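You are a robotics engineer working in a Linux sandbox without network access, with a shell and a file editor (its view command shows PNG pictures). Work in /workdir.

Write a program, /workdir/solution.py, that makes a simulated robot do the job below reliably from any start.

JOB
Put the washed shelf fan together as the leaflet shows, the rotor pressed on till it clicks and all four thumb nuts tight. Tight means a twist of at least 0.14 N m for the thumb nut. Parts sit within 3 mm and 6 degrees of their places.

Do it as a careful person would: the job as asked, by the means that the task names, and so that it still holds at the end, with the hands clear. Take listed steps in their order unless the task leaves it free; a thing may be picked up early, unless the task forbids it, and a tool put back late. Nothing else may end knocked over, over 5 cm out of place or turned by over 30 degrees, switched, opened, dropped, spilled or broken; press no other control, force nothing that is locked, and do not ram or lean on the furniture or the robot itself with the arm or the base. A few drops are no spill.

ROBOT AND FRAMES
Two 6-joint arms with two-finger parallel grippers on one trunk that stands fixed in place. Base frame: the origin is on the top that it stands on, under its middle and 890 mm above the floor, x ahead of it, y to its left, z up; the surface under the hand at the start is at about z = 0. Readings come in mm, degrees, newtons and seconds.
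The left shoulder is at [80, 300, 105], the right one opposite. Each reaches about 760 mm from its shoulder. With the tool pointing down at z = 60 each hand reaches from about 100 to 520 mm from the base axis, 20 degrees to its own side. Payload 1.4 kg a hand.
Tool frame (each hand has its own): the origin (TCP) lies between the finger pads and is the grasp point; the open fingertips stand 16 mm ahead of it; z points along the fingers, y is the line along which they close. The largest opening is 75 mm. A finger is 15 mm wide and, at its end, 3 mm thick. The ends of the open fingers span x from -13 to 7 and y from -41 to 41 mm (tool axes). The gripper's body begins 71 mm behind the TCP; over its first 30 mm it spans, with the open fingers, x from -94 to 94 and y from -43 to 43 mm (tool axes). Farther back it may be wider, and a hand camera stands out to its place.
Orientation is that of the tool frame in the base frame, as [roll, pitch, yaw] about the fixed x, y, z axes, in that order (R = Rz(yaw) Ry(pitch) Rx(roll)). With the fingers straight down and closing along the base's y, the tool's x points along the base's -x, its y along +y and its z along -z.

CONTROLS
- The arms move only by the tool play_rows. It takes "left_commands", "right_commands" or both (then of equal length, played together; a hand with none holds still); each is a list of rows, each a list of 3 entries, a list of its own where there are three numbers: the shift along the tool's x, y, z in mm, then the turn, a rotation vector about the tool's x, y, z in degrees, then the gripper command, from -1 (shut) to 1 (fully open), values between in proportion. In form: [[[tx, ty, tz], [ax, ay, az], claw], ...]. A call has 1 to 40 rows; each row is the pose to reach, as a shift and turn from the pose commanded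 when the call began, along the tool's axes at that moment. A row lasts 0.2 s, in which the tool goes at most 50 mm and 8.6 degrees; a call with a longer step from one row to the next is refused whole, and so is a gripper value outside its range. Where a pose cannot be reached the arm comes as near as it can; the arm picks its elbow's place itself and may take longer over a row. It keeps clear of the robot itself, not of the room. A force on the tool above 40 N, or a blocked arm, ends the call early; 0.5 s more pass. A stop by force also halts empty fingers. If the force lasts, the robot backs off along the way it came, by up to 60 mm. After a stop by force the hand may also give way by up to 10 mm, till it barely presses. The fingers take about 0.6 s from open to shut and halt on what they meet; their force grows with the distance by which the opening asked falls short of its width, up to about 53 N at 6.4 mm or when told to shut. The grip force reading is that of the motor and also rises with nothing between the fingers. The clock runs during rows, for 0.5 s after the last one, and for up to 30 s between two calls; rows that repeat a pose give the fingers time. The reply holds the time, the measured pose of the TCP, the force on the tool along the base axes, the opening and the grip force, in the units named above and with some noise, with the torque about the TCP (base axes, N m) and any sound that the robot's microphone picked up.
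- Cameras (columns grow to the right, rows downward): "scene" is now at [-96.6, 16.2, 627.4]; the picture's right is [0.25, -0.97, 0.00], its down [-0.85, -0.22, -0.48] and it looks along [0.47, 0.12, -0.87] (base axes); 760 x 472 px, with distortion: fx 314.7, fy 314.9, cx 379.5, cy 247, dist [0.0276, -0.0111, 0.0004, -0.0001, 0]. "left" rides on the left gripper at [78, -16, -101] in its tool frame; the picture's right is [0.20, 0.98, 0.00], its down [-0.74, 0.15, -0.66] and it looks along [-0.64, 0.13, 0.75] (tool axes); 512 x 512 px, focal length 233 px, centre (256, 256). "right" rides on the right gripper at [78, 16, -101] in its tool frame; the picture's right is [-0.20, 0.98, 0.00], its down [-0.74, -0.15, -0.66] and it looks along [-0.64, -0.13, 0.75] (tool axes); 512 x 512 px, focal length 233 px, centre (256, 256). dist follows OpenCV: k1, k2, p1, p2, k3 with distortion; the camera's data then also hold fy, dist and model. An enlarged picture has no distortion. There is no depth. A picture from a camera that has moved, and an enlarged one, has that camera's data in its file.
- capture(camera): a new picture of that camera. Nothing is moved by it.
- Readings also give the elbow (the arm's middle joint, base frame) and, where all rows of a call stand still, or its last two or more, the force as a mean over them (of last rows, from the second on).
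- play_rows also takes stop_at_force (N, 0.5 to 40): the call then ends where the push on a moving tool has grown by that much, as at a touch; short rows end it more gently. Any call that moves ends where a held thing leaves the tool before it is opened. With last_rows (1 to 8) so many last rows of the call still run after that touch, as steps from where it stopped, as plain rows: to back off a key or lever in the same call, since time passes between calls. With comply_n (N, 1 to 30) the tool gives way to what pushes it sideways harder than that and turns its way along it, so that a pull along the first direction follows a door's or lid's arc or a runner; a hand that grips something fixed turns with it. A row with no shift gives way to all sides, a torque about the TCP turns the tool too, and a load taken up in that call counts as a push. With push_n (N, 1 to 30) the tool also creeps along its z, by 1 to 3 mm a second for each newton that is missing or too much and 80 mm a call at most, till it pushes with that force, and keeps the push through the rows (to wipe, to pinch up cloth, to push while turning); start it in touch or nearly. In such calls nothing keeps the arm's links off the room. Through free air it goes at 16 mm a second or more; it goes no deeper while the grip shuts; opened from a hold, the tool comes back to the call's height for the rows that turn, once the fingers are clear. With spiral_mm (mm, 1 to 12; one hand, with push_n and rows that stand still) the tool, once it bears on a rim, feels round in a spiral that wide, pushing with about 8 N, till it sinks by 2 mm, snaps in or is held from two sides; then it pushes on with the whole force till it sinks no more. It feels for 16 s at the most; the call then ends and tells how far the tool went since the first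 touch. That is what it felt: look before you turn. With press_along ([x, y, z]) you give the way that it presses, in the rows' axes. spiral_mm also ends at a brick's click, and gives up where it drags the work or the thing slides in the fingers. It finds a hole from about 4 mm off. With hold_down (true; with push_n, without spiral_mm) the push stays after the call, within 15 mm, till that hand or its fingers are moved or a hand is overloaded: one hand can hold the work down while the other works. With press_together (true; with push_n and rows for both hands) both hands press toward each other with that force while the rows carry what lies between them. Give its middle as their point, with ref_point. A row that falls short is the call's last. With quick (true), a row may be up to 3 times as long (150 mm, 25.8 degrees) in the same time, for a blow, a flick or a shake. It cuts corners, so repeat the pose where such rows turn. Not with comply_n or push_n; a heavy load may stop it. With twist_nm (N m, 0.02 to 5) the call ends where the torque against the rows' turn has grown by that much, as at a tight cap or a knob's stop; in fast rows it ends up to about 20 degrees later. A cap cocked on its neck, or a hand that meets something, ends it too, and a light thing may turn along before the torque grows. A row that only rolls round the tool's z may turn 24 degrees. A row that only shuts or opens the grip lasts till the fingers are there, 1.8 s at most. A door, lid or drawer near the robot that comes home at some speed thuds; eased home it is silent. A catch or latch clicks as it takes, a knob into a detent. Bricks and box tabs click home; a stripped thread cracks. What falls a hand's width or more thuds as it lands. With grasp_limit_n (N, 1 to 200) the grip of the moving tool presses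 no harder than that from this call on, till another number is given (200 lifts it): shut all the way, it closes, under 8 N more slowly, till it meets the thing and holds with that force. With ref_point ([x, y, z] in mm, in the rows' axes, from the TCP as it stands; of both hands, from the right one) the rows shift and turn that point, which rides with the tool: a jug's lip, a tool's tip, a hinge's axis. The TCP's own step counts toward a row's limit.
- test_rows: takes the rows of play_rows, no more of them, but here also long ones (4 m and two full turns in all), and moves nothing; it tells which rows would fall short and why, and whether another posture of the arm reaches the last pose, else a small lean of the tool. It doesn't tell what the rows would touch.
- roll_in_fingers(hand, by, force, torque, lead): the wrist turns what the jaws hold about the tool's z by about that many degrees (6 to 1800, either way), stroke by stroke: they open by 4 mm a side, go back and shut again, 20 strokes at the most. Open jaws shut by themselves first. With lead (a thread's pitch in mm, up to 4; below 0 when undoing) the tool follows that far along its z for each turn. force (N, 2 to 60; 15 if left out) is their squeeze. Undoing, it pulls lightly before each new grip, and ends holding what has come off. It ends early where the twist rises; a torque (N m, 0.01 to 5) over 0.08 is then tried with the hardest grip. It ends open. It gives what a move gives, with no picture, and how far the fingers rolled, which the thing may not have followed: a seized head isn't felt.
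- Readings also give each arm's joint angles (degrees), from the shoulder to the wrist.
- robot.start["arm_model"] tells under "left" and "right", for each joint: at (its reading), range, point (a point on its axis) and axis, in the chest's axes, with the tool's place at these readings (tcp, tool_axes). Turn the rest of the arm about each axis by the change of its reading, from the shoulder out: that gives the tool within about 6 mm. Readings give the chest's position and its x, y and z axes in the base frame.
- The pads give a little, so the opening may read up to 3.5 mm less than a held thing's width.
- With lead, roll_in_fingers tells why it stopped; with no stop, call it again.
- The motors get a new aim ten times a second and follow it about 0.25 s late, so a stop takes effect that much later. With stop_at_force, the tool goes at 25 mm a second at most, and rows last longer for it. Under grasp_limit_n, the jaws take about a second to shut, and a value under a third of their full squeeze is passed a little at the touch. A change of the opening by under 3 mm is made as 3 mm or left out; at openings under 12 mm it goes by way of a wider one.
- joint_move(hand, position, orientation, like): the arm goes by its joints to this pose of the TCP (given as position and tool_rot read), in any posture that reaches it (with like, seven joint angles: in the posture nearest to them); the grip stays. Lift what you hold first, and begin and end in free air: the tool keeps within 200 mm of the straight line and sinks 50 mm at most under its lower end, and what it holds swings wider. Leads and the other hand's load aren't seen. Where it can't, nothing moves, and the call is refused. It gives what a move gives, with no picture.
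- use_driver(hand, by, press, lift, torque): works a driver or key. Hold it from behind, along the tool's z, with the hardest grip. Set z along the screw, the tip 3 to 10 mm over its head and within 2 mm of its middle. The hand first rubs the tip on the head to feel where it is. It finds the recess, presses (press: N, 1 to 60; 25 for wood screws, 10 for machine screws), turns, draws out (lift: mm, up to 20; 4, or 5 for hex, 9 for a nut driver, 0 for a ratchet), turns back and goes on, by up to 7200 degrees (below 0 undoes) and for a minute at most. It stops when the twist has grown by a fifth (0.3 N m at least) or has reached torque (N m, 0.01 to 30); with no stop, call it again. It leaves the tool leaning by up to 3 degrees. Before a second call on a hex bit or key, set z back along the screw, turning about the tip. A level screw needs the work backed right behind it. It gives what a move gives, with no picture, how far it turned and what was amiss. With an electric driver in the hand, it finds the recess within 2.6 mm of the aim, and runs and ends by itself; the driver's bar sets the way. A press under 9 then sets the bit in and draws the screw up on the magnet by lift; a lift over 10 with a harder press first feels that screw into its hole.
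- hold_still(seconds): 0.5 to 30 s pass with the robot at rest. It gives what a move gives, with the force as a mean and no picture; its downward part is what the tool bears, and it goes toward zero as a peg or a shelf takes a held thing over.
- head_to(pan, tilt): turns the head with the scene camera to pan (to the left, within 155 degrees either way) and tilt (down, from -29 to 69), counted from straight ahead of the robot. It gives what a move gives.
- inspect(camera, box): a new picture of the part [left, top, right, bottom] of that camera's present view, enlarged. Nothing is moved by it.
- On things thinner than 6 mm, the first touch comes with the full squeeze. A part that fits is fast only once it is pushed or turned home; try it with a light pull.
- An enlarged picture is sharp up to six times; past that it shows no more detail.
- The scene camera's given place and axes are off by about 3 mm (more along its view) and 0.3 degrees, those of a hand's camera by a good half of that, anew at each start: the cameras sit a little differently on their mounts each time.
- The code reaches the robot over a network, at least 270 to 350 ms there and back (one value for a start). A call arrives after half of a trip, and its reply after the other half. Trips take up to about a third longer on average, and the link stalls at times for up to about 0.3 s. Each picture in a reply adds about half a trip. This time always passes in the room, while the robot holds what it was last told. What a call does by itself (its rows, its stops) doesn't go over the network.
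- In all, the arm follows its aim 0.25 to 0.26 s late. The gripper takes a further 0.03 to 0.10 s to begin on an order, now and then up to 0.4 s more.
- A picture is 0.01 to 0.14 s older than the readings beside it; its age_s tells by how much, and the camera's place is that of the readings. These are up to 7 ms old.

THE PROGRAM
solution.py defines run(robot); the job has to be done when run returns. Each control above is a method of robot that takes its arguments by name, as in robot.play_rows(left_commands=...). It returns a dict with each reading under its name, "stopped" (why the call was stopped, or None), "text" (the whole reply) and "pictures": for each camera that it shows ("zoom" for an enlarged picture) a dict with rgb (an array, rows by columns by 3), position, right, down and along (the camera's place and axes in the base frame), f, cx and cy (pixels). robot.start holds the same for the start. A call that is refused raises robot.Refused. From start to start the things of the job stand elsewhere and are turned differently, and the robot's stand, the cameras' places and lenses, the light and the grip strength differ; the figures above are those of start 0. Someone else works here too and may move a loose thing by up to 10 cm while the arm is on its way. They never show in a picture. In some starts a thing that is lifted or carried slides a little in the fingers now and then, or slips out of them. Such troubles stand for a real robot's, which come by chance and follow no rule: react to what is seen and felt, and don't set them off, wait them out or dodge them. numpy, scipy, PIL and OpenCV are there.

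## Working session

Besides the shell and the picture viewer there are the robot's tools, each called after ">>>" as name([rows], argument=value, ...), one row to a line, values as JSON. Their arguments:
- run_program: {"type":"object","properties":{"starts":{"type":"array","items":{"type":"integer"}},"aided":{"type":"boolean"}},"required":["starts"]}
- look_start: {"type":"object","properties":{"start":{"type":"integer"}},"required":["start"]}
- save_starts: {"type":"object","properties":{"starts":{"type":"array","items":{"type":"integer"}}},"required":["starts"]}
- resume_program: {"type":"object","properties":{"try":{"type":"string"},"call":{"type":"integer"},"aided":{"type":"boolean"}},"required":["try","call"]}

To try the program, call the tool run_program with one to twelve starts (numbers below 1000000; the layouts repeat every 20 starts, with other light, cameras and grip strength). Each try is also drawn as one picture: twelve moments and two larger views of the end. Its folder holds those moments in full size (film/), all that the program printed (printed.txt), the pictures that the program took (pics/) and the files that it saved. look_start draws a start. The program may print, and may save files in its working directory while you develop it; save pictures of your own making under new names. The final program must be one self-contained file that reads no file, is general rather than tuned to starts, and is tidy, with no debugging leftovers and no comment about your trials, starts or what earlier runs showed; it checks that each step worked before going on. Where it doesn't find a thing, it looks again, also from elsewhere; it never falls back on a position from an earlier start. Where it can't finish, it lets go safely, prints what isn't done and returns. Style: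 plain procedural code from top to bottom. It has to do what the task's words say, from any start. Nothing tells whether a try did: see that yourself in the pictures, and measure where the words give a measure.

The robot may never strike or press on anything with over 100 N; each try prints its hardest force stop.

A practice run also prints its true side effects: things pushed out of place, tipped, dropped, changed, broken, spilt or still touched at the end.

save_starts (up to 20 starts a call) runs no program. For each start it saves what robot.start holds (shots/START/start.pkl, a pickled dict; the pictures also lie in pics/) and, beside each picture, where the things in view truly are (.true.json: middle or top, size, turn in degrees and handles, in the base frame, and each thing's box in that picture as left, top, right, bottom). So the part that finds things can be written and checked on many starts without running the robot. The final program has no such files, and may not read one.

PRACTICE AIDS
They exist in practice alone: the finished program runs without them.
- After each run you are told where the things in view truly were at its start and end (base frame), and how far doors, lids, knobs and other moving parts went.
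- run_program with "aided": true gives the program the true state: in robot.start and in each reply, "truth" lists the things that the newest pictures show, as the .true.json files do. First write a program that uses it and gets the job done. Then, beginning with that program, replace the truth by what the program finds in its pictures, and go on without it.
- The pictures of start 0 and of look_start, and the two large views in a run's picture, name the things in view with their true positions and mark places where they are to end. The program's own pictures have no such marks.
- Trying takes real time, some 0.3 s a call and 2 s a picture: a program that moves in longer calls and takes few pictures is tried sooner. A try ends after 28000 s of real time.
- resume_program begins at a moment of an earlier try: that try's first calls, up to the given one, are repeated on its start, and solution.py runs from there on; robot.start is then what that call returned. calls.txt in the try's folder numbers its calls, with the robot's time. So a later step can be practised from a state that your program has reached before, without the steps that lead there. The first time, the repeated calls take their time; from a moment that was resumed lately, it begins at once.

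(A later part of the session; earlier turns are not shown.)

```bash
cd /workdir/dev; sed -n 420,830p final.py
```

```text
            continue
        pixels, normals, _ = edge_normals(view, pose, rows)
        if maps is None:
            tones = np.unique(np.vstack([EDGES[kind](Z * 100) for kind, _ in targets])[:, 15]).astype(int)
            maps = {key: np.pad(m, span + 1) for key, m in edge_maps(view, shrink, tones).items()}
        cells = np.round((pixels + 0.5) * shrink).astype(int) + 1
        bins = np.round(np.degrees(np.arctan2(normals[:, 1], normals[:, 0])) / 22.5).astype(int) % 16
        score = sum(maps[int(tone), k][v:v + 2 * span + 1, u:u + 2 * span + 1]
                    for (u, v), k, tone in zip(cells, bins, rows[:, 15])) / (len(rows) + 20)
        for v, u in np.argwhere((score == cv2.dilate(score, np.ones((7, 7)))) & (score > 0.7 * score.max())):
            pixel = project(view, pose[:3, 3]) + (np.array([u, v]) - span) / shrink
            found.append((score[v, u], frame(on_level(view, pixel, pose[2, 3]), pose[:3, :3])))
    return [pose for _, pose in sorted(found, key=lambda item: -item[0])[:keep]]


def rough_shapes(targets):
    """The shapes to start a fit with. The housing has play in its nest, so the nest only helps to find it."""
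    nest = [("nest", place) for kind, place in targets if kind == "housing"]
    return [("knob" if kind == "guard" else kind, place) for kind, place in targets] + nest


def locate(view, targets, guesses, radius, grain=1.5, covers=(), slack=(5, 5, 5, 1, 1, 2), keep=4):
    """The best fit to be had within radius of any of the guessed poses, and its share."""
    rough, eye = rough_shapes(targets), view["pose"][:3, 3]
    if radius > 0.07 * np.linalg.norm(guesses[0][:3, 3] - eye):
        guesses = [shifted(pose, unit(pose[:3, 3] - eye) * radius * way) for way in (0, -0.4, 0.4) for pose in guesses]
    fits = []
    for pose in search(view, rough, guesses, radius, 1.8 * grain, covers, keep):
        pose = fit(view, rough, pose, np.minimum(grain * ROUGH, radius), np.multiply(slack, 3), covers)[0]
        fits.append(fit(view, targets, pose, grain * FINE, slack, covers))
    return max(fits, key=lambda item: item[1], default=(guesses[0], 0.0))

# ---------------------------------------------------------------- the arms
# arm.q is what the motors read, arm.lag how far the command lies beyond that (friction, load),
# and arm.bias + arm.gap how far the real joints lie from the reading (offsets, backlash).

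JOINTS = [0, 1, 3, 4, 5, 6]
FRICTION = np.array([0.23, 0.65, 0.25, 0.17, 0.22, 0.2])
BACKLASH = np.array([0.17, 0, 0, 0, 0, 0])
LIMIT_MARGIN = np.array([2, 2, 18, 2, 2, 2.0])


class Mishap(Exception):
    """A step didn't go as it should."""


def reading_pose(reply, hand):
    turn = Rotation.from_euler("xyz", reply[hand + "_tool_rot"], degrees=True).as_matrix()
    return frame(reply[hand + "_position"], turn)


def make_arm(robot, hand):
    start = robot.start
    model, chest = start["arm_model"][hand], np.array(start["chest position"])
    arm = SimpleNamespace(
        robot=robot, hand=hand, at=np.array(model["at"])[JOINTS], limits=np.array(model["range"])[JOINTS],
        points=np.array(model["point"])[JOINTS] + chest, axes=unit(np.array(model["axis"])[JOINTS]),
        rest=frame(model["tcp"] + chest, Rotation.from_matrix(np.transpose(model["tool_axes"])).as_matrix()),
        bias=np.zeros(6), gap=np.zeros(6), lag=np.zeros(6), claw=1.0, held=None, heard="",
        parked=False, anchored=False, poor_views=[])
    arm.q = arm.at
    arm.first_view = make_view(start["pictures"][hand])
    arm.mount = arm.given_mount = inv(reading_pose(start, hand)) @ arm.first_view["pose"]
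    take_reading(arm, start)
    return arm


def kinematics(arm, q):
    """For rows of joint angles: the tool's poses and the Jacobians (per degree)."""
    q = np.atleast_2d(q)
    poses = np.tile(np.eye(4), (len(q), 1, 1))
    points, axes = np.empty((2, len(q), 6, 3))
    for i, (point, axis) in enumerate(zip(arm.points, arm.axes)):
        points[:, i], axes[:, i] = poses[:, :3, :3] @ point + poses[:, :3, 3], poses[:, :3, :3] @ axis
        link = np.tile(np.eye(4), (len(q), 1, 1))
        link[:, :3, :3] = Rotation.from_rotvec(np.outer(q[:, i] - arm.at[i], axis), degrees=True).as_matrix()
        link[:, :3, 3] = point - link[:, :3, :3] @ point
        poses = poses @ link
    poses = poses @ arm.rest
    speeds = np.radians(np.cross(axes, poses[:, None, :3, 3] - points))
    return poses, np.concatenate([speeds, axes], 2).transpose(0, 2, 1)


def forward(arm, q):
    return kinematics(arm, q)[0][0]


def solve(arm, poses, q=None):
    """Joint angles for each of the poses, sought from q on, and whether they reach it."""
    poses = np.reshape(poses, (-1, 4, 4))
    if q is None:
        toward = poses[:, :3, 3] - arm.points[0]
        azimuth = np.degrees(np.arctan2(toward[:, 1], toward[:, 0]))
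        facing = np.degrees(np.arctan2(-poses[:, 0, 1], poses[:, 1, 1]))
        q = np.tile([0, 20, 90, 60, 90, 0.0], (len(poses), 1))
        q[:, 0], q[:, 5] = azimuth * arm.axes[0, 2], wrap(facing - azimuth) * arm.axes[5, 2]
    q = np.array(np.broadcast_to(q, (len(poses), 6)), float)
    for _ in range(20):
        now, jacobians = kinematics(arm, q)
        turns = Rotation.from_matrix(poses[:, :3, :3] @ now[:, :3, :3].transpose(0, 2, 1)).as_rotvec(degrees=True)
        errors = np.hstack([poses[:, :3, 3] - now[:, :3, 3], turns])
        if np.abs(errors).max() < 0.005:
            break
        across = jacobians.transpose(0, 2, 1)
        steps = np.linalg.solve(across @ jacobians + 1e-3 * np.eye(6), across @ errors[..., None])[..., 0]
        q += steps * np.minimum(1, 25 / (np.abs(steps).max(1, keepdims=True) + 1e-9))
    return q, np.abs(errors).max(1) < 0.1


def joint_room(arm, q):
    """How many degrees each joint is from the end of its usable range."""
    return np.minimum(q - arm.bias - arm.limits[:, 0], arm.limits[:, 1] - q + arm.bias) - LIMIT_MARGIN


def note_pose(arm, pose, seed):
    q = solve(arm, pose, seed)[0][0]
    arm.gap = np.clip(arm.gap - (q - arm.q), -BACKLASH, BACKLASH)
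    arm.lag, arm.q = arm.lag - (q - arm.q), q


def take_reading(arm, reply):
    note_pose(arm, reading_pose(reply, arm.hand), np.array(reply[arm.hand + "_joint angles"])[JOINTS])
    arm.width = reply[arm.hand + "_width"]
    arm.force = np.array(reply[arm.hand + "_ft_force"])
    arm.torque = np.array(reply[arm.hand + "_wrist_torque"])
    arm.heard += " ".join(line for line in reply.get("text", "").splitlines() if line.startswith("heard"))


def true_joints(arm):
    return arm.q + arm.bias + arm.gap


def tool(arm):
    return forward(arm, true_joints(arm))


def in_rows(arm, commands, pace):
    """The commands, with more put between those that lie farther apart than a row goes."""
    ends = np.array([arm.q + arm.lag] + list(commands))
    poses = kinematics(arm, ends)[0]
    rows = []
    for k in range(len(commands)):
        step = untwist(inv(poses[k]) @ poses[k + 1])
        count = int(max(np.linalg.norm(step[:3]) / 45, np.linalg.norm(step[3:]) / 8) / pace) + 1
        rows += list(np.linspace(ends[k], ends[k + 1], count + 1)[1:])
    return rows


def play(arm, commands, **options):
    """Send joint commands as rows."""
    commands = in_rows(arm, commands, 3 if options.get("quick") else 1)
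    for first in range(0, len(commands), 40):
        part = np.array(commands[first:first + 40])
        start = inv(forward(arm, arm.q + arm.lag))
        steps = [untwist(start @ pose) for pose in kinematics(arm, part)[0]]
        rows = [[step[:3].tolist(), step[3:].tolist(), arm.claw] for step in steps]
        reply = arm.robot.play_rows(**{arm.hand + "_commands": rows}, **options)
        take_reading(arm, reply)
        if reply["stopped"] or "out of reach" in reply["text"]:
            arm.lag = np.zeros(6)
            raise Mishap(reply["stopped"] or "a place is out of reach")
        arm.lag = part[-1] - arm.q


def set_claw(arm, opening):
    arm.claw = float(np.clip(opening / 37.5 - 1, -1, 1))


def follow(arm, path, free=True, opening=None, **options):
    """Lead the real joints along path, against friction and backlash; the fingers first go to the
    opening, if one is given. After a move in free air, part of what the joints fell short by is put
    down to a standing load and allowed for."""
    held, way, commands = true_joints(arm), np.zeros(6), []
    if opening is not None:
        set_claw(arm, opening)
        commands.append(arm.q + arm.lag)
    for q in list(path) + [path[-1]]:
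        moving = np.abs(q - held) > 0.06
        way, held = np.where(moving, np.sign(q - held), way), np.where(moving, q, held)
        commands.append(held - arm.bias + np.where(way, way * (FRICTION + BACKLASH), -arm.gap))
    play(arm, commands, **options)
    if free:
        arm.lag = way * FRICTION + 0.6 * np.clip(arm.lag - way * FRICTION, -0.8, 0.8)


def within_reach(arm, pose, q):
    """Joint angles for pose; where the arm can't take it, the fingers lean outward as far as needed."""
    across = np.cross(unit((pose[:3, 3] - arm.points[0]) * [1, 1, 0]), Z)
    for leans in ([0], range(1, 50)):
        found, reached = solve(arm, [frame(pose[:3, 3], rot(across * lean) @ pose[:3, :3]) for lean in leans], q)
        room = np.where(reached, np.minimum(joint_room(arm, found).min(1), 0), -np.inf)
        if room.max() == 0:
            break
    if not reached.any():
        raise Mishap("a place is out of reach")
    return found[room.argmax()] - np.minimum(joint_room(arm, found[room.argmax()]), 0) * np.sign(
        arm.limits.mean(1) - found[room.argmax()])


def straight(arm, start, goal, q, step):
    """Joint angles along the straight way from pose start (at q) to pose goal."""
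    shift, turn = goal[:3, 3] - start[:3, 3], rotvec(goal[:3, :3] @ start[:3, :3].T)
    count = int(max(np.linalg.norm(shift) / step, np.linalg.norm(turn) / 6)) + 1
    path = []
    for part in np.arange(1, count + 1) / count:
        q = within_reach(arm, frame(start[:3, 3] + part * shift, rot(part * turn) @ start[:3, :3]), q)
        path.append(q)
    return path


def swing(arm, start, goal):
    """Joint angles along the straight way in joint space, in steps that one row can make."""
    poses = kinematics(arm, np.linspace(start, goal, 9))[0]
    steps = np.array([untwist(inv(a) @ b) for a, b in zip(poses, poses[1:])])
    count = int(8 * max(np.linalg.norm(steps[:, :3], axis=1).max() / 40, np.linalg.norm(steps[:, 3:], axis=1).max() / 7)) + 1
    return list(np.linspace(start, goal, count + 1)[1:])


def move(arm, goal, step=10.0, **options):
    follow(arm, straight(arm, tool(arm), goal, true_joints(arm), step), **options)


def settle(arm, goal, within=0.7, tries=4):
    """Go to goal and correct till the readings agree with it."""
    for _ in range(tries):
        move(arm, goal)
        error = tool(arm)[:3, 3] - goal[:3, 3]
        if np.hypot(*error[:2]) < within and abs(error[2]) < max(1.2, within):
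            break


def sink(arm, pose, depth, step):
    """Go down by one more step, to depth below pose. Returns how far the hand stays above that."""
    goal = shifted(pose, -Z * depth)
    follow(arm, straight(arm, shifted(goal, Z * step), goal, true_joints(arm), 3), free=False)
    return tool(arm)[2, 3] - goal[2, 3]


def ease_off(arm):
    follow(arm, [true_joints(arm)], free=False)


def touch_down(arm, pose, depths):
    """Go down in steps till something bears the hand or its load."""
    for depth in depths:
        short = sink(arm, pose, depth, 4)
        if short > 3:
            break
    ease_off(arm)


def grip(arm, opening):
    set_claw(arm, opening)
    play(arm, [arm.q + arm.lag] * 2, grasp_limit_n=200)


def lift(arm, by):
    move(arm, shifted(tool(arm), Z * by), 6)


def down(yaw, lean=0.0):
    """The tool pointing down and facing yaw, its fingers leaning forward by lean."""
    return rot(Z * yaw) @ rot(Y * (180 - lean))

# ---------------------------------------------------------------- looking with a hand's camera

HERE = np.eye(4)
RADIUS = dict(housing=100, rotor=56, filter=86, guard=83, nut=13)
HEIGHT = dict(housing=64, rotor=30, filter=11, guard=17, nut=15)
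GRAIN = dict(rotor=1.5, filter=1.5, guard=1.2, nut=0.6)


def bounds(kind, pose, extra=0.0):
    return apply(pose, [polar(RADIUS[kind] + extra, a, z) for a in range(0, 360, 45) for z in (0, HEIGHT[kind])])


def turned(pose, yaws):
    return [pose @ frame(rotation=rot(Z * yaw)) for yaw in yaws]


def wobbled(pose, by):
    return [pose @ frame(rotation=rot(turn)) for turn in product((0, -by, by), repeat=3)]


def zoom_box(view, points, least):
    """The box of the full picture that holds these points and has the picture's own shape."""
    pixels = np.clip(project(view, points), 0, view["size"])
    share = min(1.0, max(least, ((pixels.max(0) - pixels.min(0)) / view["size"]).max()))
    half = share * view["size"] / 2
    middle = np.clip((pixels.max(0) + pixels.min(0)) / 2, half, view["size"] - half)
    return np.round(np.r_[middle - half, middle + half]).astype(int).tolist()


def look(arm, points):
    """An enlarged picture of the hand's camera that shows these points."""
    lens = dict(arm.first_view, pose=tool(arm) @ arm.mount)
    view = make_view(arm.robot.inspect(camera=arm.hand, box=zoom_box(lens, points, 0.22))["pictures"]["zoom"])
    note_pose(arm, view["pose"] @ inv(arm.given_mount), arm.q)
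    view["pose"] = tool(arm) @ arm.mount
    return view


def own_covers(arm):
    return [(partial(hand_solid, arm.width), tool(arm))]


def fan_covers(job):
    """What the board, the housing and the parts on it hide."""
    return ([(board_solid, job.housing), (housing_solid, job.housing)]
            + [(HIDES[kind], job.housing @ place) for kind, place in job.done])


def fan_shapes(parts):
    return [("housing", HERE)] + [(kind, place) for kind, place in parts if kind in ("filter", "guard")]


def find_mount(arm):
    """Correct the camera's place on the hand by where it sees the open fingers."""
    view = dict(arm.first_view, pose=tool(arm) @ arm.given_mount)
    pose, share = locate(view, fingers(arm.width), [tool(arm)], 6, 0.6, slack=(2, 2, 2, 0.05, 0.05, 0.05))
    if share > 0.5:
        arm.mount = inv(pose) @ view["pose"]


def anchor(job, arm, radius, added=()):
    """Correct the arm's joint offsets by where its camera sees the fan, with any parts just added.
    The parts have play against each other, so once the guard is on, it alone counts.
    Returns whether the fan was seen."""
    view = look(arm, bounds("housing", job.housing, radius / 3))
    parts = job.done + list(added)
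    covers = own_covers(arm) + [(HIDES[kind], job.housing @ place) for kind, place in parts if kind in ("rotor", "nut")]
    if arm.held:
        covers.append((HIDES[arm.held.kind], tool(arm) @ arm.held.in_hand))
    guesses = turned(job.housing, (0, -3, 3) if radius > 30 else [0])
    shapes = fan_shapes(parts)
    pose, share = locate(view, shapes, guesses, radius, covers=covers, keep=3 + len(guesses))
    if "guard" in dict(shapes):
        by_guard, share = fit(view, shapes[-1:], pose, 1.5 * FINE, (5, 5, 5, 1, 1, 2), covers)
        pose = by_guard if "guard" in dict(job.done) else pose
    if share < 0.48:
        return False
    q = true_joints(arm)
    arm.bias = arm.bias + solve(arm, job.housing @ inv(pose) @ tool(arm), q)[0][0] - q
    return True


def see_held(arm):
    """Measure how the held part sits in the fingers, where it may have slid. Returns whether it was seen."""
    part = arm.held
    pose = tool(arm) @ part.in_hand
    view = look(arm, bounds(part.kind, pose, 6))
    slid = [tool(arm) @ frame(PINCH, rot(Y * pitch)) @ frame(-PINCH) @ part.in_hand for pitch in (-18, -9, 9, 18)]
    for guesses, radius in (([pose], 4), (turned(pose, (0, -4, 4)) + slid, 12)):
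        found, share = locate(view, [(part.kind, HERE)], guesses, radius, GRAIN[part.kind], own_covers(arm), (2,) * 6)
        if share > 0.55:
            part.in_hand = inv(tool(arm)) @ found
            return True
    return False

# ---------------------------------------------------------------- choosing grasps and ways

PINCH = np.array([0, 0, 11.0])
TIP_FLOOR = dict(rotor=21.5, filter=4.5, guard=6.0, nut=3.5)
GRIP_WIDTH = dict(rotor=40.5, filter=3.2, guard=29.5, nut=19.2)
OPENING = dict(rotor=60, filter=22, guard=48, nut=33)
SYMMETRY = dict(rotor=15, filter=90, guard=90, nut=15)
SEAT = dict(rotor=5.0, filter=38.0, guard=49.0, nut=51.0)
GATES = dict(rotor=(34, 22), filter=(64,), guard=(64,), nut=(64,))


def hand_points(opening):
    """Points on the hand's surface (tool frame), each with the room that it needs around it."""
    rows = []
    for back in (0, 5, 11, 18, 28, 40, 53, 66):
        thickness, far = max(2.6 + 0.18 * back, 0.41 * back - 4), -6 - 0.83 * back - 0.7 * max(0, back - 28)
        for x in np.linspace(far, 6, 2 + back // 14):
            rows += [[x, side * (opening / 2 + y), 16 - back, 1 + back / 12] for side in (-1, 1) for y in (0, thickness)]
    half = max(43, opening / 2 + 28)
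    rows += [[x, y, z, 8] for x in (-94, -44, 6) for y in (-half, 0, half) for z in (-60, -101)]
    rows += [[78, y, -101, 26] for y in (-16, 16)] + [[-44, 0, z, 45] for z in (-130, -170, -230)]
    return np.array(rows)


def box_distance(points, half, top):
    outside = np.concatenate([np.abs(points[..., :2]) - half, points[..., 2:] - top], -1)
    return np.linalg.norm(np.maximum(outside, 0), axis=-1) + np.minimum(outside.max(-1), 0)


def post_distance(points, radius, top):
    outside = np.stack([np.hypot(points[..., 0], points[..., 1]) - radius, points[..., 2] - top], -1)
    return np.linalg.norm(np.maximum(outside, 0), axis=-1) + np.minimum(outside.max(-1), 0)


def part_distance(kind, points):
    """How far points (in the part's frame) are from the part."""
    if kind == "housing":
        wall = np.maximum(box_distance(points, 60, 38), 56 - np.hypot(points[..., 0], points[..., 1]))
        return np.min([wall, box_distance(points, 69, 12)] + [post_distance(points - stud, 3, 64) for stud in studs()], 0)
    if kind == "guard":
        return np.minimum(box_distance(points, 61, 3.5), post_distance(points, 16, 17))
    if kind == "nut":
        return np.linalg.norm(points - Z * 8, axis=-1) - 13
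    return box_distance(points, 61, 11) if kind == "filter" else post_distance(points, 55, 30)


def leaflet_depth(points):
    """How far points (housing's frame) are behind the leaflet, which leans back from the board's far edge."""
    return (points[..., 0] - BOARD[0]) * 0.81 - (points[..., 2] + BOARD_TOP) * 0.59


def all_parts(job, but):
```

```bash
cd /workdir/dev; sed -n 830,1230p final.py
```

```text
def all_parts(job, but):
    return ([("housing", job.housing)] + [(kind, job.housing @ place) for kind, place in job.done]
            + [(part.kind, part.pose) for part in job.loose if all(part is not other for other in but)])


def room_around(job, points, but=()):
    """How far each point is from the table, the board, the leaflet, the robot's mast and feet, and the parts."""
    local = apply(inv(job.housing), points)
    room = [points[..., 2], box_distance(local, BOARD, 0), post_distance(points + X * points[..., 2:] / 5, 55, 700),
            np.maximum(-leaflet_depth(local), np.abs(local[..., 1] - job.leaflet_y) - 215)]
    room += [post_distance(points - arm.points[0] * [1, 1, 0], 65, 150) for arm in job.arms]
    room += [part_distance(kind, apply(inv(pose), points)) for kind, pose in all_parts(job, but)]
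    return np.min(room, 0)


def pose_costs(job, arm, poses, opening, rise, but=()):
    """How awkward each tool pose is, with the way straight up from it; inf where it won't do."""
    poses = np.array(poses)
    costs = np.full(poses.shape[:-2], np.inf)
    usable = poses[..., 2, 2] < -0.55
    if usable.any():
        poses = poses[usable]
        q, reached = solve(arm, poses)
        above, reached_above = solve(arm, frame(Z * rise) @ poses, q)
        spare = np.minimum(joint_room(arm, q), joint_room(arm, above))
        cost = np.sum(np.maximum(0, 1 - spare / [20, 20, 40, 14, 30, 25]) ** 2, 1) * 4 + (q[:, 5] / 120) ** 2
        cost += np.maximum(0, np.linalg.norm(poses[:, :2, 3] - arm.points[0, :2], axis=1) / 130 - 3) ** 2
        good = reached & reached_above & (spare.min(1) > 1)
        hand = hand_points(opening)
        points = hand[:, :3] @ poses[good, :3, :3].transpose(0, 2, 1) + poses[good, None, :3, 3]
        room, sideways = ((room_around(job, points + Z * up, but) - hand[:, 3]).min(1) for up in (0, 8))
        cost[good] += np.where(room > 0, 5 * np.maximum(0, 1 - sideways / 8) ** 2, np.inf)
        costs[usable] = np.where(good, cost, np.inf)
    return costs


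def grasp_pose(kind, yaw, lean):
    """The tool's pose in the part's frame: from above, leaning by lean. A nut can be taken from all round."""
    turn = down(yaw, lean)
    height = TIP_FLOOR[kind] + 5 * abs(np.cos(np.radians(lean))) + 6 * abs(np.sin(np.radians(lean)))
    pinch = polar(-17 if kind == "filter" else 0, yaw, height if abs(lean) < 130 else 15.5 - height)
    return frame(pinch - turn @ PINCH, turn)


def grasp_table(kind, yaws, leans):
    return np.array([[grasp_pose(kind, yaw, lean) for lean in leans] for yaw in yaws])


def taking_costs(job, arm, part, grasps):
    """As pose_costs, with more for grasps in which the hand's camera can't see the part well."""
    poses = part.pose @ grasps
    pinches, eyes = (poses @ frame(PINCH))[..., None, :3, 3], (poses @ arm.mount)[..., None, :3, 3]
    sight = pinches + (eyes - pinches) * np.linspace(0.15, 1, 8)[:, None]
    poor = sum(np.linalg.norm(eyes[..., 0, :] - eye, axis=-1) < 50 for eye in arm.poor_views)
    return (pose_costs(job, arm, poses, OPENING[part.kind], 15, [part])
            + 8 * (room_around(job, sight, [part]).min(-1) < 9) + 8 * poor)


def fitting_costs(job, arm, kind, spot, grasps):
    seat = job.housing @ frame(spot + Z * SEAT[kind])
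    return pose_costs(job, arm, seat @ grasps, OPENING[kind], GATES[kind][0] + 6 - SEAT[kind], job.loose)


def plan_direct(job, arm, part, spot):
    """The best grasp by which this arm takes the part straight to its seat."""
    kind = part.kind
    yaws = np.arange(0, 360, 90 if kind == "filter" else 15)
    leans = np.arange(-6, 25 if kind == "nut" else 37, 6)
    grasps = grasp_table(kind, yaws, leans)
    taking = taking_costs(job, arm, part, grasps)
    fitting = fitting_costs(job, arm, kind, spot, grasps)
    alike = (yaws[:, None] - yaws) % SYMMETRY[kind] == 0
    costs = np.where(alike[..., None], taking[:, None] + fitting + (leans / 18) ** 2, np.inf)
    take_at, fit_at, lean = np.unravel_index(costs.argmin(), costs.shape)
    seat = job.housing @ frame(spot + Z * SEAT[kind], rot(Z * (yaws[fit_at] - yaws[take_at])))
    return SimpleNamespace(cost=costs.min(), arm=arm, part=part, grasp=grasps[take_at, lean], seat=seat, stand=None)


def free_places(job, kind):
    """Places on the board where a part of this kind can be put down."""
    grid = np.array([[x, y, 0] for x in (-130, -95, -30, 35, 95) for y in range(-195, 196, 65)])
    grid = grid[(np.abs(grid[:, :2]) < BOARD - 0.7 * RADIUS[kind]).all(1) & (np.abs(grid).max(1) > 90 + RADIUS[kind])]
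    return [place for place in apply(job.housing, grid)
            if all(np.linalg.norm(place - part.pose[:3, 3]) > RADIUS[kind] + RADIUS[part.kind] + 20 for part in job.loose)]


def relay_grasps(kind):
    """A table of grasps; those in one column have the part's axis the same way in the hand. A nut can
    also be taken by its two ends, and with the very tips of the fingers (the second half of the rows)."""
    if kind != "nut":
        return grasp_table(kind, range(0, 360, 90 if kind == "filter" else 15), range(-30, 37, 6)), 0
    yaws = range(0, 360, 10)
    by_ends = [[frame(Z * 7.5, rot(Z * yaw) @ rot(X * side)) @ frame(-PINCH) for side in (-90, 90)] for yaw in yaws]
    grasps = np.concatenate([grasp_table(kind, yaws, range(-180, 180, 6)), by_ends], 1)
    return np.concatenate([grasps, grasps @ frame(-Z * 2.5)]), np.repeat([0, 15], len(yaws))[:, None]


def plan_relays(job, kind, parts, spot):
    """Ways to put a part down where it is easier to fit from. A nut that is taken at one lean and put
    down at another rolls over by a quarter turn: from its head to its side, from there to its collar."""
    places = np.array(free_places(job, kind))
    if not len(places):
        return []
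    leans = np.arange(-30, 49, 6)
    upright = grasp_table(kind, range(0, 360, 30), leans)
    stands = np.array([frame(place) @ upright for place in places])
    tables = [pose_costs(job, arm, stands, OPENING[kind], 15) for arm in job.arms]
    leaning = np.where((leans >= -6) & (leans <= 24), (leans / 18) ** 2, np.inf)
    to_fit = np.min([(table + fitting_costs(job, arm, kind, spot, upright).min(0) + leaning).min((1, 2))
                     for arm, table in zip(job.arms, tables)], 0)[:, None, None]
    back, ahead = np.min(tables, 0)[..., 0], np.min(tables, 0)[..., -2]
    to_stand_up = 20 + np.minimum(back, np.roll(ahead, 6, 1))
    to_roll_over = 40 + back.min(1)[:, None, None]
    grasps, penalty = relay_grasps(kind)
    plans = []
    for arm, table in zip(job.arms, tables):
        for part in parts:
            taking = taking_costs(job, arm, part, grasps) + penalty + 40 * (part.pose @ grasps)[..., 2, 1] ** 2
            carrying = np.linalg.norm(places - part.pose[:3, 3], axis=1)[:, None, None] / 200
            for column in np.flatnonzero(np.isfinite(taking).any(0)):
                axes = upright[..., :3, :3] @ grasps[0, column, 2, :3]
                tilt = np.degrees(np.arccos(np.clip(axes[..., 2], -1, 1)))
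                facing = np.round(heading(np.moveaxis(axes, -1, 0)) / 30).astype(int) % 12
                askew = np.abs(wrap(tilt, 90))
                costs = (table + carrying + np.select([tilt < 45, tilt < 135], [to_fit, to_stand_up[:, facing]], to_roll_over)
                         + np.where(askew < (19 if kind == "nut" else 1), (askew / 10) ** 2, np.inf))
                row = taking[:, column].argmin()
                plans.append(SimpleNamespace(
                    cost=3 + taking[row, column] + costs.min(), arm=arm, part=part, grasp=grasps[row, column],
                    seat=None, stand=stands[np.unravel_index(costs.argmin(), costs.shape)]))
    return plans


def plan_move(job, kind, spot):
    """The next thing to do with a part of this kind: straight to its seat, or to a better place first.
    A nut that has fallen onto the fan comes before the others."""
    parts = [part for part in job.loose if part.kind == kind]
    parts = [part for part in parts if part.pose[2, 3] > 45] or parts
    plans = [plan_direct(job, arm, part, spot) for arm in job.arms for part in parts]
    if min(plan.cost for plan in plans) > 7:
        plans += plan_relays(job, kind, parts, spot)
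    best = min(plans, key=lambda plan: plan.cost)
    if np.isinf(best.cost):
        job.loose = [part for part in job.loose if part.kind != kind]
        raise Mishap(f"the {kind} lies where no hand can take it")
    return best


def plan_put_back(job, arm):
    """The tool's pose for putting the held part down, the same side up: at a free place, or where it was."""
    part = arm.held
    lying = resting_nut(np.zeros(3), part.pose) if part.kind == "nut" else HERE
    poses = [frame(place, rot(Z * yaw)) @ lying
             for place in free_places(job, part.kind) for yaw in range(0, 360, 30)] + [part.pose]
    stands = np.array(poses) @ inv(part.in_hand)
    costs = pose_costs(job, arm, stands, OPENING[part.kind], 15)
    return stands[costs.argmin() if np.isfinite(costs.min()) else -1]


def plan_work(job, kind, spot):
    """The arm, and its poses, for work on a part that sits on the fan: a turning stroke in steps of
    5 degrees for a nut, else the one pose with the fingertips on the part's middle."""
    plans = []
    for arm in job.arms:
        place = apply(job.housing, spot + Z * SEAT[kind])
        azimuth = heading(place - arm.points[0])
        for lean in range(0, 25, 6):
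            if kind == "nut":
                ways = [[shifted(grasp_pose(kind, azimuth + yaw, lean) @ frame(X * 2), place + Z * (3.6 + yaw / 130))
                         for yaw in range(half, -half - 1, -5)] for half in (100, 60)]
            else:
                ways = [[frame(place + Z * HEIGHT[kind], down(azimuth, lean)) @ frame(-Z * 16)]]
            for k, poses in enumerate(ways):
                costs = pose_costs(job, arm, poses, OPENING["nut"], 10, job.loose)
                plans.append((costs.mean() + (lean / 9) ** 2 + 8 * k, arm, poses))
    cost, arm, poses = min(plans, key=lambda plan: plan[0])
    if np.isinf(cost):
        raise Mishap("the fan is out of reach")
    return arm, poses


def load_points(arm):
    points = hand_points(arm.width)[:, :3]
    return points if arm.held is None else np.vstack([points, bounds(arm.held.kind, arm.held.in_hand)])


def raised(arm, pose, q):
    """The way straight up from pose till the hand and its load are above all that is on the board."""
    path, points = [], load_points(arm)
    for rise in range(15, 200, 15):
        if apply(forward(arm, q), points)[:, 2].min() > BOARD_TOP + 85:
            break
        q = within_reach(arm, shifted(pose, Z * rise), q)
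        path.append(q)
    return path


def parking(swivel):
    return np.array([np.clip(swivel, -50, 55), -15, 65, 75, 90, 0])


def rise_path(arm):
    return [true_joints(arm)] + raised(arm, tool(arm), true_joints(arm))


def way_across(job, arm, start, goal):
    """A swing between two raised postures, drawn up and in as far as it takes to keep clear."""
    ways = []
    for part in (0, 0.15, 0.3, 0.6, 1):
        way = [start]
        for q in (start + (goal - start) / 4, goal + (start - goal) / 4):
            way += swing(arm, way[-1], q + part * (parking(q[0]) - q))
        way += swing(arm, way[-1], goal)
        poses = kinematics(arm, way)[0]
        room = room_around(job, load_points(arm) @ poses[:, :3, :3].transpose(0, 2, 1) + poses[:, None, :3, 3]).min(1)
        ways.append((room.min(), way))
        if room.min() > min(25, room[0] - 2, room[-1] - 2):
            break
    return max(ways, key=lambda item: item[0])[1]


def travel(job, arm, goal):
    """Up, across and down to goal; the other arm is put out of the way first."""
    for other in job.arms:
        if other is not arm:
            park(other)
    q = within_reach(arm, goal, None)
    fall = ([q] + raised(arm, goal, q))[::-1]
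    rise = [true_joints(arm)] + swing(arm, true_joints(arm), parking(fall[0][0])) if arm.parked else rise_path(arm)
    arm.parked = False
    follow(arm, rise[:-1] + way_across(job, arm, rise[-1], fall[0]) + fall[1:])


def park(arm):
    """Fold the arm up high, where it hides nothing and meets nothing."""
    if not arm.parked:
        path = rise_path(arm)
        path += swing(arm, path[-1], parking(path[-1][0]))
        follow(arm, path + swing(arm, path[-1], parking(0)))
        arm.parked = True


# ---------------------------------------------------------------- finding the things

YAWS = dict(rotor=range(0, 52, 4), filter=range(0, 90, 5), guard=range(0, 90, 2))
NUT_MIDDLE = Z * 8
GUARD_TOP = BOARD_TOP + 53


def past_board(job, point):
    """How far a point lies beyond the board's edge (below 0: inside), and the way out there."""
    local = apply(inv(job.housing), point)[:2]
    over = np.abs(local) - BOARD
    out = np.maximum(over, 0) if over.max() > 0 else np.eye(2)[over.argmax()]
    return over.max(), job.housing[:3, :3] @ unit(np.r_[out * np.sign(local), 0])


def footing(job, middle):
    """Where a nut that is measured with its middle here lies: on the guard, on the board or clear of it.
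    Close to the board's edge, its height decides."""
    over, out = past_board(job, middle)
    if middle[2] > 50 or over < middle[2] - 9:
        return np.r_[middle[:2], GUARD_TOP if middle[2] > 50 else BOARD_TOP]
    return middle * [1, 1, 0] + out * max(0, 12 - over)


def on_leaflet(job, view, point):
    """Whether the sight line to this point meets the leaflet, whose drawings look like the parts."""
    eye, end = apply(inv(job.housing), [view["pose"][:3, 3], point])
    before, behind = leaflet_depth(eye), leaflet_depth(end)
    crossing = eye + (end - eye) * min(1, before / (before - behind))
    return end[0] > BOARD[0] + 3 and abs(crossing[1] - job.leaflet_y) < 215


def find_leaflet(job, view):
    """Measure where along the board's far edge the leaflet stands, by its printed lines."""
    places, up = np.arange(-520, 520), np.arange(15, 75)[:, None]
    points = np.stack(np.broadcast_arrays(BOARD[0] + 0.59 * up, places, 0.81 * up - BOARD_TOP), -1)
    pixels = project(view, apply(job.housing, points)).astype(np.float32)
    grey = cv2.remap(view["rgb"].mean(-1), pixels[..., 0], pixels[..., 1], cv2.INTER_LINEAR, borderMode=cv2.BORDER_REPLICATE)
    lines = cv2.morphologyEx(grey, cv2.MORPH_BLACKHAT, np.ones((7, 7))) > 0.2 * grey + 12
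    printed = np.minimum(lines.sum(0), 1.0) - 0.4
    job.leaflet_y = places[np.convolve(printed, np.ones(405), "same").argmax()]


def nut_pose(middle, yaw, tilt):
    turn = rot(Z * yaw) @ rot(Y * tilt)
    return frame(middle - turn @ NUT_MIDDLE, turn)


def resting_nut(place, pose):
    """A nut lying at this place, the way up that it has in pose."""
    tilt = 90 * round(angle(pose[:3, 2], Z) / 90)
    return nut_pose(place + Z * (10 if tilt == 90 else 7.5), heading(pose[:3, 2]) * (tilt == 90), tilt)


def rest_height(job, pose):
    """The height of a large part's underside: flat, over the board's edge, or propped up by something."""
    over, tilt = past_board(job, pose[:3, 3])[0], angle(pose[:3, 2], Z)
    if pose[2, 3] > 45 or tilt > 20 or (tilt > 4 and over < -20):
        return max(pose[2, 3], BOARD_TOP)
    return BOARD_TOP * (over < 25) if tilt < 4 else max(0, BOARD_TOP - max(0, over) * np.tan(np.radians(tilt)))


def at_rest(job, kind, pose):
    """A pose measured with the arm, brought down or up to what the part lies on."""
    if kind != "nut":
        return shifted(pose, Z * (rest_height(job, pose) - pose[2, 3]))
    return resting_nut(footing(job, apply(pose, NUT_MIDDLE)), pose)


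def along_sight(view, point, z):
    return on_level(view, project(view, point), z)


def measure_nut(view, middle, radius, covers):
    """Fit a nut near this point in each way that it can lie: upright, upside down, on its side."""
    ways = [[nut_pose(middle, 0, 0)], [nut_pose(middle, 0, 180)], [nut_pose(middle, yaw, 90) for yaw in range(0, 360, 20)]]
    fits = [locate(view, [("nut", HERE)], guesses, radius, GRAIN["nut"], covers, (5, 5, 5, 2.5, 2.5, 0.5), 3) for guesses in ways]
    return fits[np.argmax(np.add([share for _, share in fits], [0, 0.04, 0]))]


def brass_spots(job, view):
    """Where brass of about a nut's size shows in a picture, the largest spot first."""
    red, green, blue = np.moveaxis(cv2.GaussianBlur(view["rgb"], (0, 0), 0.7), -1, 0)
    yellow = (green - blue) / (red + 25)
    brass = (yellow > max(0.12, np.percentile(yellow, 90)) + 0.08) & (red > 0.95 * green)
    brass = cv2.morphologyEx(brass.astype(np.uint8), cv2.MORPH_CLOSE, np.ones((7, 7)))
    _, _, stats, centres = cv2.connectedComponentsWithStats(brass)
    spots = []
    for (_, _, width, height, area), pixel in zip(stats[1:], centres[1:]):
        point = on_level(view, pixel, BOARD_TOP + 8)
        size = (np.linalg.norm(point - view["pose"][:3, 3]) / view["f"]) ** 2 * area
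        if 30 < size < 1500 and past_board(job, point)[0] < 220 and not on_leaflet(job, view, point):
            spots.append((size, point))
    return [point for _, point in sorted(spots, key=lambda item: -item[0])[:9]]


def missing(job, kind):
    count = sum(part.kind == kind for part in job.loose) + sum(k == kind for k, _ in job.done)
    return (4 if kind == "nut" else 1) - count


def find_nuts(job, view, close_up):
    for point in brass_spots(job, view):
        known = [part.pose for part in job.loose if part.kind == "nut"] + [job.housing @ p for k, p in job.done if k == "nut"]
        pixel = project(view, point)
        apart = [np.linalg.norm(on_level(view, pixel, middle[2]) - middle) for middle in (apply(p, NUT_MIDDLE) for p in known)]
        if missing(job, "nut") == 0 or min(apart, default=99) < 16:
            continue
        floor = footing(job, point)[2]
        on_top = apply(inv(job.housing), on_level(view, pixel, GUARD_TOP + 8))
        if np.abs(on_top[:2]).max() < 60:
            if "guard" not in dict(job.done) or np.linalg.norm(np.abs(on_top[:2]) - 52.5) < 8:
                continue
            floor = GUARD_TOP
        point = on_level(view, pixel, floor + 8)
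        near = close_up(bounds("nut", frame(point), 20))
        pose, share = measure_nut(near, point, 10, fan_covers(job))
        if share > 0.55:
            middle = apply(pose, NUT_MIDDLE)
            middle = along_sight(near, middle, footing(job, middle)[2] + 10 - 2.5 * abs(pose[2, 2]))
            job.loose.append(SimpleNamespace(kind="nut", pose=resting_nut(footing(job, middle), pose)))


def likely_places(view, targets, middle, yaws):
    """The places, best first, where the outlines show anywhere around middle."""
    grid = sorted(((x, y) for x in range(-220, 221, 110) for y in range(-330, 331, 110)), key=np.linalg.norm)
    guesses = [frame(middle + [x, y, 0], rot(Z * yaw)) for x, y in grid for yaw in yaws]
    places = []
    for pose in search(view, targets, guesses, 60, 2.5, (), 200):
        if all(np.linalg.norm(pose[:3, 3] - other) > 40 for other in places):
            places.append(pose[:3, 3])
    return places


def resting_poses(job, view, kind, point):
    """The ways in which a large part that shows at this point can lie: flat, or over the board's edge."""
    over, out = past_board(job, point)
    ways = [(BOARD_TOP, 0)] * int(over < 12) + [(BOARD_TOP - 3, 12)] * int(-15 < over < 85) + [(0, 0)] * int(over > 40)
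    return [turned(frame(along_sight(view, point, z), rot(np.cross(Z, out) * tilt)), YAWS[kind]) for z, tilt in ways]


def accept(job, view, kind, pose, share):
    """Note a large part, if it fits well and most of it is in the picture."""
    pixels = project(view, bounds(kind, pose))
    if share < 0.5 or np.all((pixels > 0) & (pixels < view["size"]), 1).mean() < 0.6 or on_leaflet(job, view, pose[:3, 3]):
        return False
    place = along_sight(view, pose[:3, 3], rest_height(job, pose))
    job.loose.append(SimpleNamespace(kind=kind, pose=frame(place, pose[:3, :3])))
    return True


def find_part(job, view, close_up, kind):
    others = [part.pose[:3, 3] for part in job.loose if part.kind != "nut"] + [job.housing[:3, 3]]
    places = [point for point in likely_places(view, [(kind, HERE)], job.housing[:3, 3], YAWS[kind][::len(YAWS[kind]) // 6])
              if min(np.linalg.norm(point - others, axis=1)) > 85 and not on_leaflet(job, view, point)]
    for point in places[:3]:
        near = close_up(bounds(kind, frame(point), 20))
        fits = [locate(near, [(kind, HERE)], guesses, 18, GRAIN[kind], fan_covers(job), (5, 5, 2, 2, 2, 4))
                for guesses in resting_poses(job, near, kind, point)]
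```

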